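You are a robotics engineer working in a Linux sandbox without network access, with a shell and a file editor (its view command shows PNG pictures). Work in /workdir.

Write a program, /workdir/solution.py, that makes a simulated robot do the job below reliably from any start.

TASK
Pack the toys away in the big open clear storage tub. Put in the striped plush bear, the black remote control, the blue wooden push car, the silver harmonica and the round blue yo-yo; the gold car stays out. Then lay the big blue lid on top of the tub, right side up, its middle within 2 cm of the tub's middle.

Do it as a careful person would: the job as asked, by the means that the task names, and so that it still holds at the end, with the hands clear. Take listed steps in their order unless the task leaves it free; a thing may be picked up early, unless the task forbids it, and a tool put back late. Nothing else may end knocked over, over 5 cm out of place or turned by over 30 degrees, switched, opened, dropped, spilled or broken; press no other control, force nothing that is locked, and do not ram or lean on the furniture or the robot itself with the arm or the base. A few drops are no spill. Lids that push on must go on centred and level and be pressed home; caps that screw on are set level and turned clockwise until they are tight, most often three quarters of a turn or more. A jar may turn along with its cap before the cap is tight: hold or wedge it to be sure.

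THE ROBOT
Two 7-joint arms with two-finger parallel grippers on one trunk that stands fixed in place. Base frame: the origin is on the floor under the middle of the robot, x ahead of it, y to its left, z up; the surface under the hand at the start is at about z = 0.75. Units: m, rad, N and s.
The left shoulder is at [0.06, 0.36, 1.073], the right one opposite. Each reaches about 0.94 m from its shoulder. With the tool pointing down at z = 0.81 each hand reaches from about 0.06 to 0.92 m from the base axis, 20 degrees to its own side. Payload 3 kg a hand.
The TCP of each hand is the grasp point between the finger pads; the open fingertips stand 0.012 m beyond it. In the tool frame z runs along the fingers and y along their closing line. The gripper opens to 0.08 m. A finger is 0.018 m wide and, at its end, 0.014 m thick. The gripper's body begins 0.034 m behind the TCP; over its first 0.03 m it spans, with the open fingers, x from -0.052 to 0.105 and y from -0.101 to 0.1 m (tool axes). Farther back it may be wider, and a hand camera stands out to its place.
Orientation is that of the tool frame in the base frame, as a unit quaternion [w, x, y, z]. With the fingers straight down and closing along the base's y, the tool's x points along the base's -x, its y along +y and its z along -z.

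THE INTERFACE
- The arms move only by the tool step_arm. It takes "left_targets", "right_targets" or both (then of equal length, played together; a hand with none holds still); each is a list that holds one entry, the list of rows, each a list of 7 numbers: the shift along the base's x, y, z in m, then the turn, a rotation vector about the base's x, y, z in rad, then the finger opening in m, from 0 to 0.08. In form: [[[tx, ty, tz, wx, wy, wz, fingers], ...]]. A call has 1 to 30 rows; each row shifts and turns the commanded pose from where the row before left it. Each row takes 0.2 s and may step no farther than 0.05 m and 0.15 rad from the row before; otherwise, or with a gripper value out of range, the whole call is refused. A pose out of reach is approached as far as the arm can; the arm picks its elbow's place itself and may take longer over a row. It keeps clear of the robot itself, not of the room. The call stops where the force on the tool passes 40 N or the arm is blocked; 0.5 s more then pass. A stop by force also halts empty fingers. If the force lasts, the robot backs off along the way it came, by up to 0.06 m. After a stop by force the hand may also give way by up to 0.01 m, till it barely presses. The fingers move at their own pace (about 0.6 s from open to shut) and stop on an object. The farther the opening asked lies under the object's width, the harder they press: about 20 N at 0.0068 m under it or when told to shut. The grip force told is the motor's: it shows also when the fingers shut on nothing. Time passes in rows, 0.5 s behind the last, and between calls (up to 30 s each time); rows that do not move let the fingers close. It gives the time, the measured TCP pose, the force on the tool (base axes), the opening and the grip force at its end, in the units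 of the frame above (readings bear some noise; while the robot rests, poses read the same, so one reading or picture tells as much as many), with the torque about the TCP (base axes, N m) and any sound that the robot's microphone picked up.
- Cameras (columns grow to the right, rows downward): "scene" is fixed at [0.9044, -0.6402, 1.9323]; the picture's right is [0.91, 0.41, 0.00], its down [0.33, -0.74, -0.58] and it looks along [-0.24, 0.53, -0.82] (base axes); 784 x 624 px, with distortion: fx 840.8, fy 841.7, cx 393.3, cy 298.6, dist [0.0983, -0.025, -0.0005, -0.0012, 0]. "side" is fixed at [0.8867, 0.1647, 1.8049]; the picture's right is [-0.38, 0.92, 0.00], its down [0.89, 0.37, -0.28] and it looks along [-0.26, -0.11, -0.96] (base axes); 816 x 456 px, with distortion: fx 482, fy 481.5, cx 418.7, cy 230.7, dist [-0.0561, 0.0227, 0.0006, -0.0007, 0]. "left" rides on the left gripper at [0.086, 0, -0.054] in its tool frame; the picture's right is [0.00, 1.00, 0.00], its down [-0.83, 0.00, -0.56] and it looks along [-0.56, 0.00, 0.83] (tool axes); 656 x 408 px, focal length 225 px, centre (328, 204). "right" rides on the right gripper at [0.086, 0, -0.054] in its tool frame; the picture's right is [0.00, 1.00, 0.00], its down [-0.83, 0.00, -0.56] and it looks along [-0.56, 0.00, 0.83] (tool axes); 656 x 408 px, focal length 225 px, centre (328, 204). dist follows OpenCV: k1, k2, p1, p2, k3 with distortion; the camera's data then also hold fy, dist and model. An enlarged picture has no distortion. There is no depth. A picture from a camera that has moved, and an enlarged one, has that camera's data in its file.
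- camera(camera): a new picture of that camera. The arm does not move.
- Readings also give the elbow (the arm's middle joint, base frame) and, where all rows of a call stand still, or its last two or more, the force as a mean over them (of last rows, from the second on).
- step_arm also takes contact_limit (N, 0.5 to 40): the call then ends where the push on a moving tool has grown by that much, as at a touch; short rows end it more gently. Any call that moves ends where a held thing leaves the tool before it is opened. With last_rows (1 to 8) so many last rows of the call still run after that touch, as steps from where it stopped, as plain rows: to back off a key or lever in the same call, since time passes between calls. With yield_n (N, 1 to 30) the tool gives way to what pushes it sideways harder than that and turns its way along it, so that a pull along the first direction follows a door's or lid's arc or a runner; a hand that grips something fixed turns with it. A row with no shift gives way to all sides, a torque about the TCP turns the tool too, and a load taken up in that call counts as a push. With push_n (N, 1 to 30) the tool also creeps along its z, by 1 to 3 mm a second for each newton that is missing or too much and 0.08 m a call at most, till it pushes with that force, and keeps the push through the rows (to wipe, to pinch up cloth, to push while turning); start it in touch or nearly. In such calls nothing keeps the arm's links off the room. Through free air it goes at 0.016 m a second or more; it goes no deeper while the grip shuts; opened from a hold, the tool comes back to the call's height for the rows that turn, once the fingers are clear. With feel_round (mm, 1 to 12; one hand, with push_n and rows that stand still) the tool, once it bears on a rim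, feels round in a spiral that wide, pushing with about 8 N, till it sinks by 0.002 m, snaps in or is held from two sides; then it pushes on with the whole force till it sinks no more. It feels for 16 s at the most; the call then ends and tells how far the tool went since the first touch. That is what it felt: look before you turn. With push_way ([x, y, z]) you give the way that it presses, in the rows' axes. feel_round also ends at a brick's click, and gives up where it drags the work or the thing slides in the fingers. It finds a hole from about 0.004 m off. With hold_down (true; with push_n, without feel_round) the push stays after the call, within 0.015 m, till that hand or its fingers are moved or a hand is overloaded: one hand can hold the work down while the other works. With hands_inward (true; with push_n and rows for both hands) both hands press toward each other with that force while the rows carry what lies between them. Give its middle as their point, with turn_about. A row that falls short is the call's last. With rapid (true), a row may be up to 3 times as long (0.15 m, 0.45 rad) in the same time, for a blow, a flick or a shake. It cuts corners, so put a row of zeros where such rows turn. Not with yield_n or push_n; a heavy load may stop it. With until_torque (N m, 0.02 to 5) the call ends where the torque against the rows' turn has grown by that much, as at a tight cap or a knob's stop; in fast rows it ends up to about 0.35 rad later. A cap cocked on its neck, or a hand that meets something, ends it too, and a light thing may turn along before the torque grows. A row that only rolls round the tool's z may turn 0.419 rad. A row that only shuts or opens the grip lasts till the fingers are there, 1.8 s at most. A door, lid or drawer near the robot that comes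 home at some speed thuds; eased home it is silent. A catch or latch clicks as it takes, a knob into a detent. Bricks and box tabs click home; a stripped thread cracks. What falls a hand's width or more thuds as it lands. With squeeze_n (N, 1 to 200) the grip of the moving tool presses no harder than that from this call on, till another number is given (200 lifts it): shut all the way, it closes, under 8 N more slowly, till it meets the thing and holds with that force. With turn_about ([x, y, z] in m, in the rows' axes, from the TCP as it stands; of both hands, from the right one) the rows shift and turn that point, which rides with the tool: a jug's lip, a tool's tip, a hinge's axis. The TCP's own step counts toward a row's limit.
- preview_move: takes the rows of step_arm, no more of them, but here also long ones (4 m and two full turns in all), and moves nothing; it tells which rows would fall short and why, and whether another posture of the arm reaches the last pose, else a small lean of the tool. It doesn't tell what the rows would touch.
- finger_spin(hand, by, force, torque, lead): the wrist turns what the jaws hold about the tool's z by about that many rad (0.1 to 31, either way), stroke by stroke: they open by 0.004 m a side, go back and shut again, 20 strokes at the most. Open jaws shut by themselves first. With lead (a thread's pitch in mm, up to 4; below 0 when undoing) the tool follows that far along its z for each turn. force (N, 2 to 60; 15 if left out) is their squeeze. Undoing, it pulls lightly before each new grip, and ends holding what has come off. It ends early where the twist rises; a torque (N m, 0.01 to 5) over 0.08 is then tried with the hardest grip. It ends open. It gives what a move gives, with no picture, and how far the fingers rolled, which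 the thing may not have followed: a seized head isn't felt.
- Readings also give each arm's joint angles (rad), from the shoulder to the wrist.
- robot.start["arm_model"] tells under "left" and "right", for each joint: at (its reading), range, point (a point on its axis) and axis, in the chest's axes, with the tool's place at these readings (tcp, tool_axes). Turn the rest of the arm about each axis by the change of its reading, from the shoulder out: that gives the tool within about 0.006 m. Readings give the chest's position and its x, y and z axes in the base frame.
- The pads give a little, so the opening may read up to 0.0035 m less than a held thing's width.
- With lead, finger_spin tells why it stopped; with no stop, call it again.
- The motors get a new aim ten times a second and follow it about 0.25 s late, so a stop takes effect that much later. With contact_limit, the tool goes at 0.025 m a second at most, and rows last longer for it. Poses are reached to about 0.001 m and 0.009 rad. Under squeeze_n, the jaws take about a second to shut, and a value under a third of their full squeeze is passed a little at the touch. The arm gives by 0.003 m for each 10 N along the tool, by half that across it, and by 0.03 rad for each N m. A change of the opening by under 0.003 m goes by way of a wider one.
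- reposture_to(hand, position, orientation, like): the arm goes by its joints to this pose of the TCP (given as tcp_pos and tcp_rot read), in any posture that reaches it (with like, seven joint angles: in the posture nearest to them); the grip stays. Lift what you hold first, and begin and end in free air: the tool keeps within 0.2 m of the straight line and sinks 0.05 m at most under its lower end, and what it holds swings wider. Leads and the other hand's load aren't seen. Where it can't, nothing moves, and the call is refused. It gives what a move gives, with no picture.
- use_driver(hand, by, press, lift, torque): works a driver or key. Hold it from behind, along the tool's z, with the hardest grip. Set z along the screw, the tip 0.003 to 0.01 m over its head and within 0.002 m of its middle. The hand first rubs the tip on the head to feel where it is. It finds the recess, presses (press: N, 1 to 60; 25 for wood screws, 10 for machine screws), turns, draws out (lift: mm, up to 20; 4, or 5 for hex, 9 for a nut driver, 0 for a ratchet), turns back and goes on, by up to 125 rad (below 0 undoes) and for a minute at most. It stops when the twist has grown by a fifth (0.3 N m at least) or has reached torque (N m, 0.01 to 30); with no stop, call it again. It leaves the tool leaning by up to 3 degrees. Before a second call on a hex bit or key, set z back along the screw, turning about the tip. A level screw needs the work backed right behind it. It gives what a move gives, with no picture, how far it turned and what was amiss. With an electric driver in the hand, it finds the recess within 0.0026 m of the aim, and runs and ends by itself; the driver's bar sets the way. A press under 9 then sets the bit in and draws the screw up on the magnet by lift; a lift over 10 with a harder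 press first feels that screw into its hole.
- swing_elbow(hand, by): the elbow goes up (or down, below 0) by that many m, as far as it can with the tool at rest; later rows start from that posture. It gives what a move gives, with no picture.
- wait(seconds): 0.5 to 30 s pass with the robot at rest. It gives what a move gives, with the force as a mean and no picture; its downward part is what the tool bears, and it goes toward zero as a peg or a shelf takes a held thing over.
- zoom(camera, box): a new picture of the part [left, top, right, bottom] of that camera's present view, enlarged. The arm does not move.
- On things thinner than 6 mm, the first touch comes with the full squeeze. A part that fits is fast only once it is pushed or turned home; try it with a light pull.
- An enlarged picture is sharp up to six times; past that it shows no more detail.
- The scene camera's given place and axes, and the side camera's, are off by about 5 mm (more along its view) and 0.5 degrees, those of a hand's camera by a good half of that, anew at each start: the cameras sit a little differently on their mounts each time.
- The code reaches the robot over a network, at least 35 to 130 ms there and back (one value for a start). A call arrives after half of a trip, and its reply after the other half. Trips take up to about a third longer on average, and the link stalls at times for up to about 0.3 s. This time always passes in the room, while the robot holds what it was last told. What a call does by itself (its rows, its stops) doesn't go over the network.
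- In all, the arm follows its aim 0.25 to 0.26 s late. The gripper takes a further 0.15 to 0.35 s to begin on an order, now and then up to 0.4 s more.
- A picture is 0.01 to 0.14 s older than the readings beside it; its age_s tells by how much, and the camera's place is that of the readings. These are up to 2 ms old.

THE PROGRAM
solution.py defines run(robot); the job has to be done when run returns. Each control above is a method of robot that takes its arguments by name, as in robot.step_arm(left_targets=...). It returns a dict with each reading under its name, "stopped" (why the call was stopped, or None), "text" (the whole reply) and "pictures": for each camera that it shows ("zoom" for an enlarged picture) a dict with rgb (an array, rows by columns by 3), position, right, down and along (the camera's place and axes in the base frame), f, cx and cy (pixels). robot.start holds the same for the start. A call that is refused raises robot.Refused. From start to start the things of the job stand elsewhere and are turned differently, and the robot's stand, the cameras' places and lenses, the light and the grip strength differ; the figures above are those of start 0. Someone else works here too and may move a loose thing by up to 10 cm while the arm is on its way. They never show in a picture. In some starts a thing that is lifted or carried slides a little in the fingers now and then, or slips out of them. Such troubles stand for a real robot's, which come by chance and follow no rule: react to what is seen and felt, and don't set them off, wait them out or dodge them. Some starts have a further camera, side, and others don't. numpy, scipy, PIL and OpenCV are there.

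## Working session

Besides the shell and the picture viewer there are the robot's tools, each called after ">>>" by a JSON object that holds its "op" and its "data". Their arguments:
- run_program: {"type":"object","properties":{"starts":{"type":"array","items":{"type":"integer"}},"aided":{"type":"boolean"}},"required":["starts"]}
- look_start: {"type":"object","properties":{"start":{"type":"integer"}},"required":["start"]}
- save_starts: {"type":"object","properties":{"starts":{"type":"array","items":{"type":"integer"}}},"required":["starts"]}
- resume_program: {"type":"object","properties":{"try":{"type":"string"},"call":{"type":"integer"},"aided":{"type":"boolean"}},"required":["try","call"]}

Start 0 reads:
clock: 0.0
left_tcp_pos: [0.547, 0.2475, 1.133]
left_tcp_rot: [0.0, 0.0, 1.0, 0.0]
left_contact_force: [0.4, -0.1, 0.3]
left_moment: [0.01, 0.0, -0.01]
left_width: 0.08
left_gripper_force: 0.1
left_joint angles: [0.12, -0.185, 0.099, 2.115, 0.019, 1.21, 0.211]
left_elbow: [0.0813, 0.3513, 1.3981]
right_tcp_pos: [0.6277, -0.1626, 1.1375]
right_tcp_rot: [0.0, 0.0, 1.0, 0.0]
right_contact_force: [0.7, 0.3, -1.0]
right_moment: [0.01, 0.03, 0.01]
right_width: 0.0798
right_gripper_force: 0.0
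right_joint angles: [0.251, 0.126, 0.089, 1.737, -0.012, 1.279, 0.344]
right_elbow: [0.1772, -0.3242, 1.3774]
chest position: [-0.0001, -0.0001, 1.073]
chest axes: [[1.0, -0.0002, 0.0], [0.0002, 1.0, 0.0], [0.0, 0.0, 1.0]]
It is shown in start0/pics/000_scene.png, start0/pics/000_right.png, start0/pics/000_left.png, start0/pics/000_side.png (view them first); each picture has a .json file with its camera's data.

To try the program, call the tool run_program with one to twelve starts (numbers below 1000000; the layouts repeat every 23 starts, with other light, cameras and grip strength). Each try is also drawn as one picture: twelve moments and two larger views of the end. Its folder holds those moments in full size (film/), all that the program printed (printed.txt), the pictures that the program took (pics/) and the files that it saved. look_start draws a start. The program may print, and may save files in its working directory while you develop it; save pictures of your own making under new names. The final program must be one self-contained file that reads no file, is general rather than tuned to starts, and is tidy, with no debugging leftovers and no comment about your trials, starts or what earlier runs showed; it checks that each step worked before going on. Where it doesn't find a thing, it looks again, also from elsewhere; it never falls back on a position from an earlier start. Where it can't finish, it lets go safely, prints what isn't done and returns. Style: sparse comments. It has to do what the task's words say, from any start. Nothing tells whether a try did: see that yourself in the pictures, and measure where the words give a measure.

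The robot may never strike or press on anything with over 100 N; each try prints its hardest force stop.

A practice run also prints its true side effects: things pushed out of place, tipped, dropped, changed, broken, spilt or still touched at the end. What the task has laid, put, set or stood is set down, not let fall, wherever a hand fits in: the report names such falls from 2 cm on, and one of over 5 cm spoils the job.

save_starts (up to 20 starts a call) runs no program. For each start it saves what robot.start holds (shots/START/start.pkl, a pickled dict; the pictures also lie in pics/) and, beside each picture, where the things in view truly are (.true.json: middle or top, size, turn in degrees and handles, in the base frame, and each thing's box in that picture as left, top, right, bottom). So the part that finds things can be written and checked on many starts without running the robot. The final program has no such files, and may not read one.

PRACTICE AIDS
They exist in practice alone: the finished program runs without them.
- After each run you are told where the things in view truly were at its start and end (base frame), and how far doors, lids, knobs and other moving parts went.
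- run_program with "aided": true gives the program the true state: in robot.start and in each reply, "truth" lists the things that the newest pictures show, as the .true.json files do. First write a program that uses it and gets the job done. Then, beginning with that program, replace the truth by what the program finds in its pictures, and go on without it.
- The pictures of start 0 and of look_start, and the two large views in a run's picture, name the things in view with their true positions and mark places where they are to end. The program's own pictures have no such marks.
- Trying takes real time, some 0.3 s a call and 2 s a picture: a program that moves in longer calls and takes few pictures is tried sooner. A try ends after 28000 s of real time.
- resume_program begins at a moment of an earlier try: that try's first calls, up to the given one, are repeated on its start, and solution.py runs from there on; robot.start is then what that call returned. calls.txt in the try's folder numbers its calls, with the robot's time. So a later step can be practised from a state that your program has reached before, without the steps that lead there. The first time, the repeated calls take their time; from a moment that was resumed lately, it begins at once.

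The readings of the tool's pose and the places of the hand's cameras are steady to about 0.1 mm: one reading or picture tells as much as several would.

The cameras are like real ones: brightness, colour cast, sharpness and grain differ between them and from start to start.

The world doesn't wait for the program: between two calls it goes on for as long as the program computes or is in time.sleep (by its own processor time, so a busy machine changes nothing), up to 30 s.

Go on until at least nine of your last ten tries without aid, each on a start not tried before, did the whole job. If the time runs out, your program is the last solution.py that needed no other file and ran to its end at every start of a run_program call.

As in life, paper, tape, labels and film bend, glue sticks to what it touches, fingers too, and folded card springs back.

```bash
cd /workdir; ls -laR . | head -50; cat start0/pics/*.json; nproc; free -g; python3 -c "import cv2, scipy, numpy; print(cv2.__version__, scipy.__version__, numpy.__version__)"; pip list 2>/dev/null
```

```text
.:
total 16
drwxr-xr-x  4 agent agent 4096 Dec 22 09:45 .
drwxr-xr-x 22 root  root  4096 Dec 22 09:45 ..
drwxr-xr-x  2 agent agent 4096 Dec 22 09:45 pics
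drwxr-xr-x  3 agent agent 4096 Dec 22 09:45 start0

./pics:
total 8
drwxr-xr-x 2 agent agent 4096 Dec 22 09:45 .
drwxr-xr-x 4 agent agent 4096 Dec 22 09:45 ..

./start0:
total 12
drwxr-xr-x 3 agent agent 4096 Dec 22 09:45 .
drwxr-xr-x 4 agent agent 4096 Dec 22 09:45 ..
drwxr-xr-x 2 agent agent 4096 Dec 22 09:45 pics

./start0/pics:
total 1840
drwxr-xr-x 2 agent agent   4096 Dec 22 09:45 .
drwxr-xr-x 3 agent agent   4096 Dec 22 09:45 ..
-rw-r--r-- 1 agent agent    194 Jan  1  1970 000_left.json
-rw-r--r-- 1 agent agent 370989 Jan  1  1970 000_left.png
-rw-r--r-- 1 agent agent    198 Jan  1  1970 000_right.json
-rw-r--r-- 1 agent agent 344538 Jan  1  1970 000_right.png
-rw-r--r-- 1 agent agent    276 Jan  1  1970 000_scene.json
-rw-r--r-- 1 agent agent 643564 Jan  1  1970 000_scene.png
-rw-r--r-- 1 agent agent    277 Jan  1  1970 000_side.json
-rw-r--r-- 1 agent agent 487885 Jan  1  1970 000_side.png
{"position": [0.461, 0.2479, 1.1867], "right": [0.0005, 1.0, -0.0004], "down": [0.827, -0.0002, 0.5622], "along": [0.5622, -0.0007, -0.827], "f": 225.3, "cx": 328.0, "cy": 204.0, "age_s": 0.039}{"position": [0.5419, -0.1627, 1.1911], "right": [0.0005, 1.0, -0.0001], "down": [0.8269, -0.0004, 0.5624], "along": [0.5624, -0.0004, -0.8269], "f": 225.3, "cx": 328.0, "cy": 204.0, "age_s": 0.041}{"position": [0.9044, -0.6402, 1.9323], "right": [0.9136, 0.4066, 0.0], "down": [0.3315, -0.745, -0.5788], "along": [-0.2353, 0.5288, -0.8155], "f": 840.8, "cx": 393.3, "cy": 298.6, "fy": 841.7, "dist": [0.0983, -0.025, -0.0005, -0.0012, 0], "model": "radial", "age_s": 0.093}{"position": [0.8867, 0.1647, 1.8049], "right": [-0.3802, 0.9249, 0.0], "down": [0.8884, 0.3652, -0.2782], "along": [-0.2573, -0.1058, -0.9605], "f": 482.0, "cx": 418.7, "cy": 230.7, "fy": 481.5, "dist": [-0.0561, 0.0227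, 0.0006, -0.0007, 0], "model": "radial", "age_s": 0.049}2
               total        used        free      shared  buff/cache   available
Mem:               3           0           3           0           0           3
Swap:              0           0           0
4.12.0 1.16.1 2.3.5
```

View /workdir/start0/pics/000_scene.png

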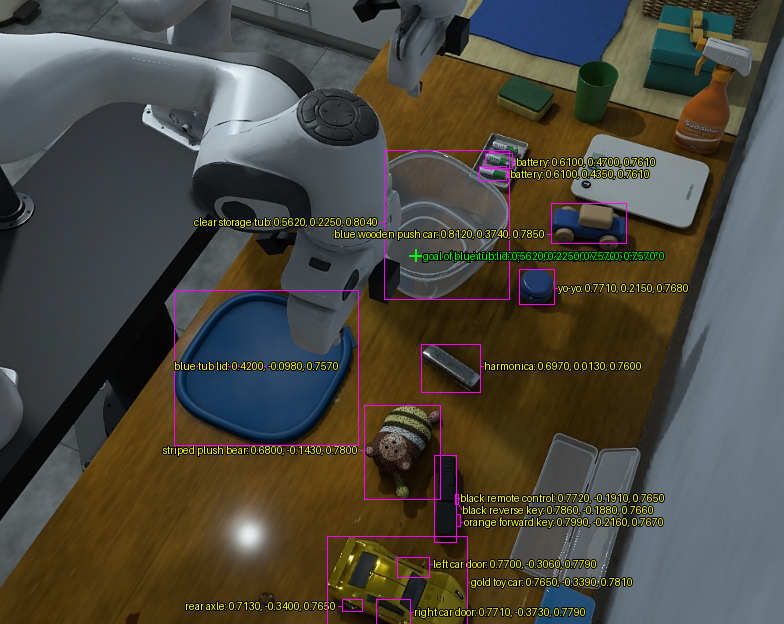

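View /workdir/start0/pics/000_side.png

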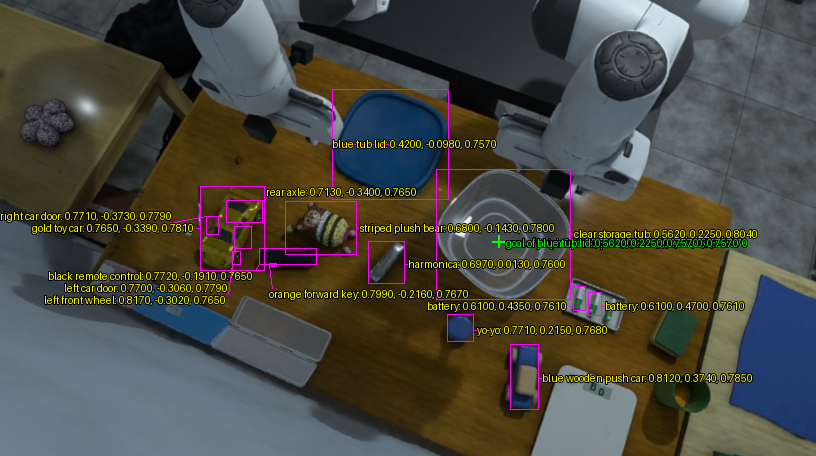

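View /workdir/start0/pics/000_left.png

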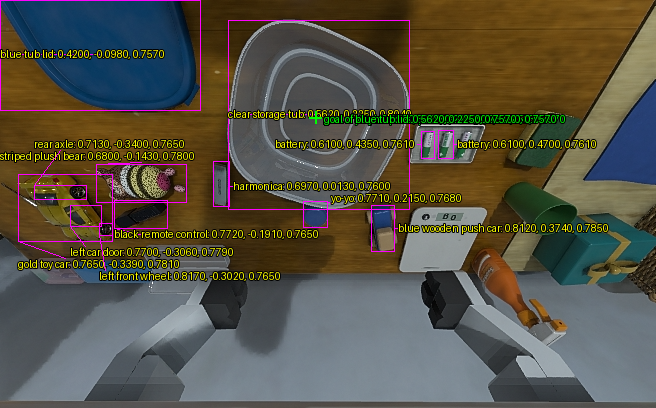

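View /workdir/start0/pics/000_right.png

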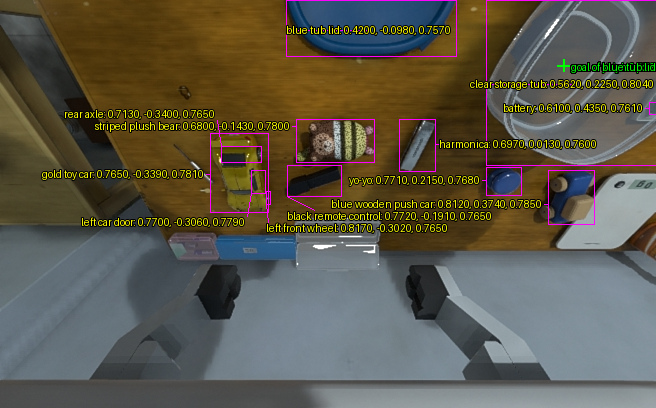

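>>> {"op": "save_starts", "data": {"starts": [0,1,2,3,4,5,6,7,8,9,10,11,12,13,14,15,16,17,18,19]}}

```text
shots/0: start.pkl, pics/000_scene.true.json, pics/000_right.true.json, pics/000_left.true.json, pics/000_side.true.json
shots/1: start.pkl, pics/000_scene.true.json, pics/000_right.true.json, pics/000_left.true.json, pics/000_side.true.json
shots/2: start.pkl, pics/000_scene.true.json, pics/000_right.true.json, pics/000_left.true.json, pics/000_side.true.json
shots/3: start.pkl, pics/000_scene.true.json, pics/000_right.true.json, pics/000_left.true.json, pics/000_side.true.json
shots/4: start.pkl, pics/000_scene.true.json, pics/000_right.true.json, pics/000_left.true.json, pics/000_side.true.json
shots/5: start.pkl, pics/000_scene.true.json, pics/000_right.true.json, pics/000_left.true.json, pics/000_side.true.json
shots/6: start.pkl, pics/000_scene.true.json, pics/000_right.true.json, pics/000_left.true.json, pics/000_side.true.json
shots/7: start.pkl, pics/000_scene.true.json, pics/000_right.true.json, pics/000_left.true.json, pics/000_side.true.json
shots/8: start.pkl, pics/000_scene.true.json, pics/000_right.true.json, pics/000_left.true.json, pics/000_side.true.json
shots/9: start.pkl, pics/000_scene.true.json, pics/000_right.true.json, pics/000_left.true.json, pics/000_side.true.json
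shots/10: start.pkl, pics/000_scene.true.json, pics/000_right.true.json, pics/000_left.true.json, pics/000_side.true.json
shots/11: start.pkl, pics/000_scene.true.json, pics/000_right.true.json, pics/000_left.true.json, pics/000_side.true.json
shots/12: start.pkl, pics/000_scene.true.json, pics/000_right.true.json, pics/000_left.true.json, pics/000_side.true.json
shots/13: start.pkl, pics/000_scene.true.json, pics/000_right.true.json, pics/000_left.true.json, pics/000_side.true.json
shots/14: start.pkl, pics/000_scene.true.json, pics/000_right.true.json, pics/000_left.true.json, pics/000_side.true.json
shots/15: start.pkl, pics/000_scene.true.json, pics/000_right.true.json, pics/000_left.true.json, pics/000_side.true.json
shots/16: start.pkl, pics/000_scene.true.json, pics/000_right.true.json, pics/000_left.true.json, pics/000_side.true.json
shots/17: start.pkl, pics/000_scene.true.json, pics/000_right.true.json, pics/000_left.true.json, pics/000_side.true.json
shots/18: start.pkl, pics/000_scene.true.json, pics/000_right.true.json, pics/000_left.true.json, pics/000_side.true.json
shots/19: start.pkl, pics/000_scene.true.json, pics/000_right.true.json, pics/000_left.true.json, pics/000_side.true.json
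```

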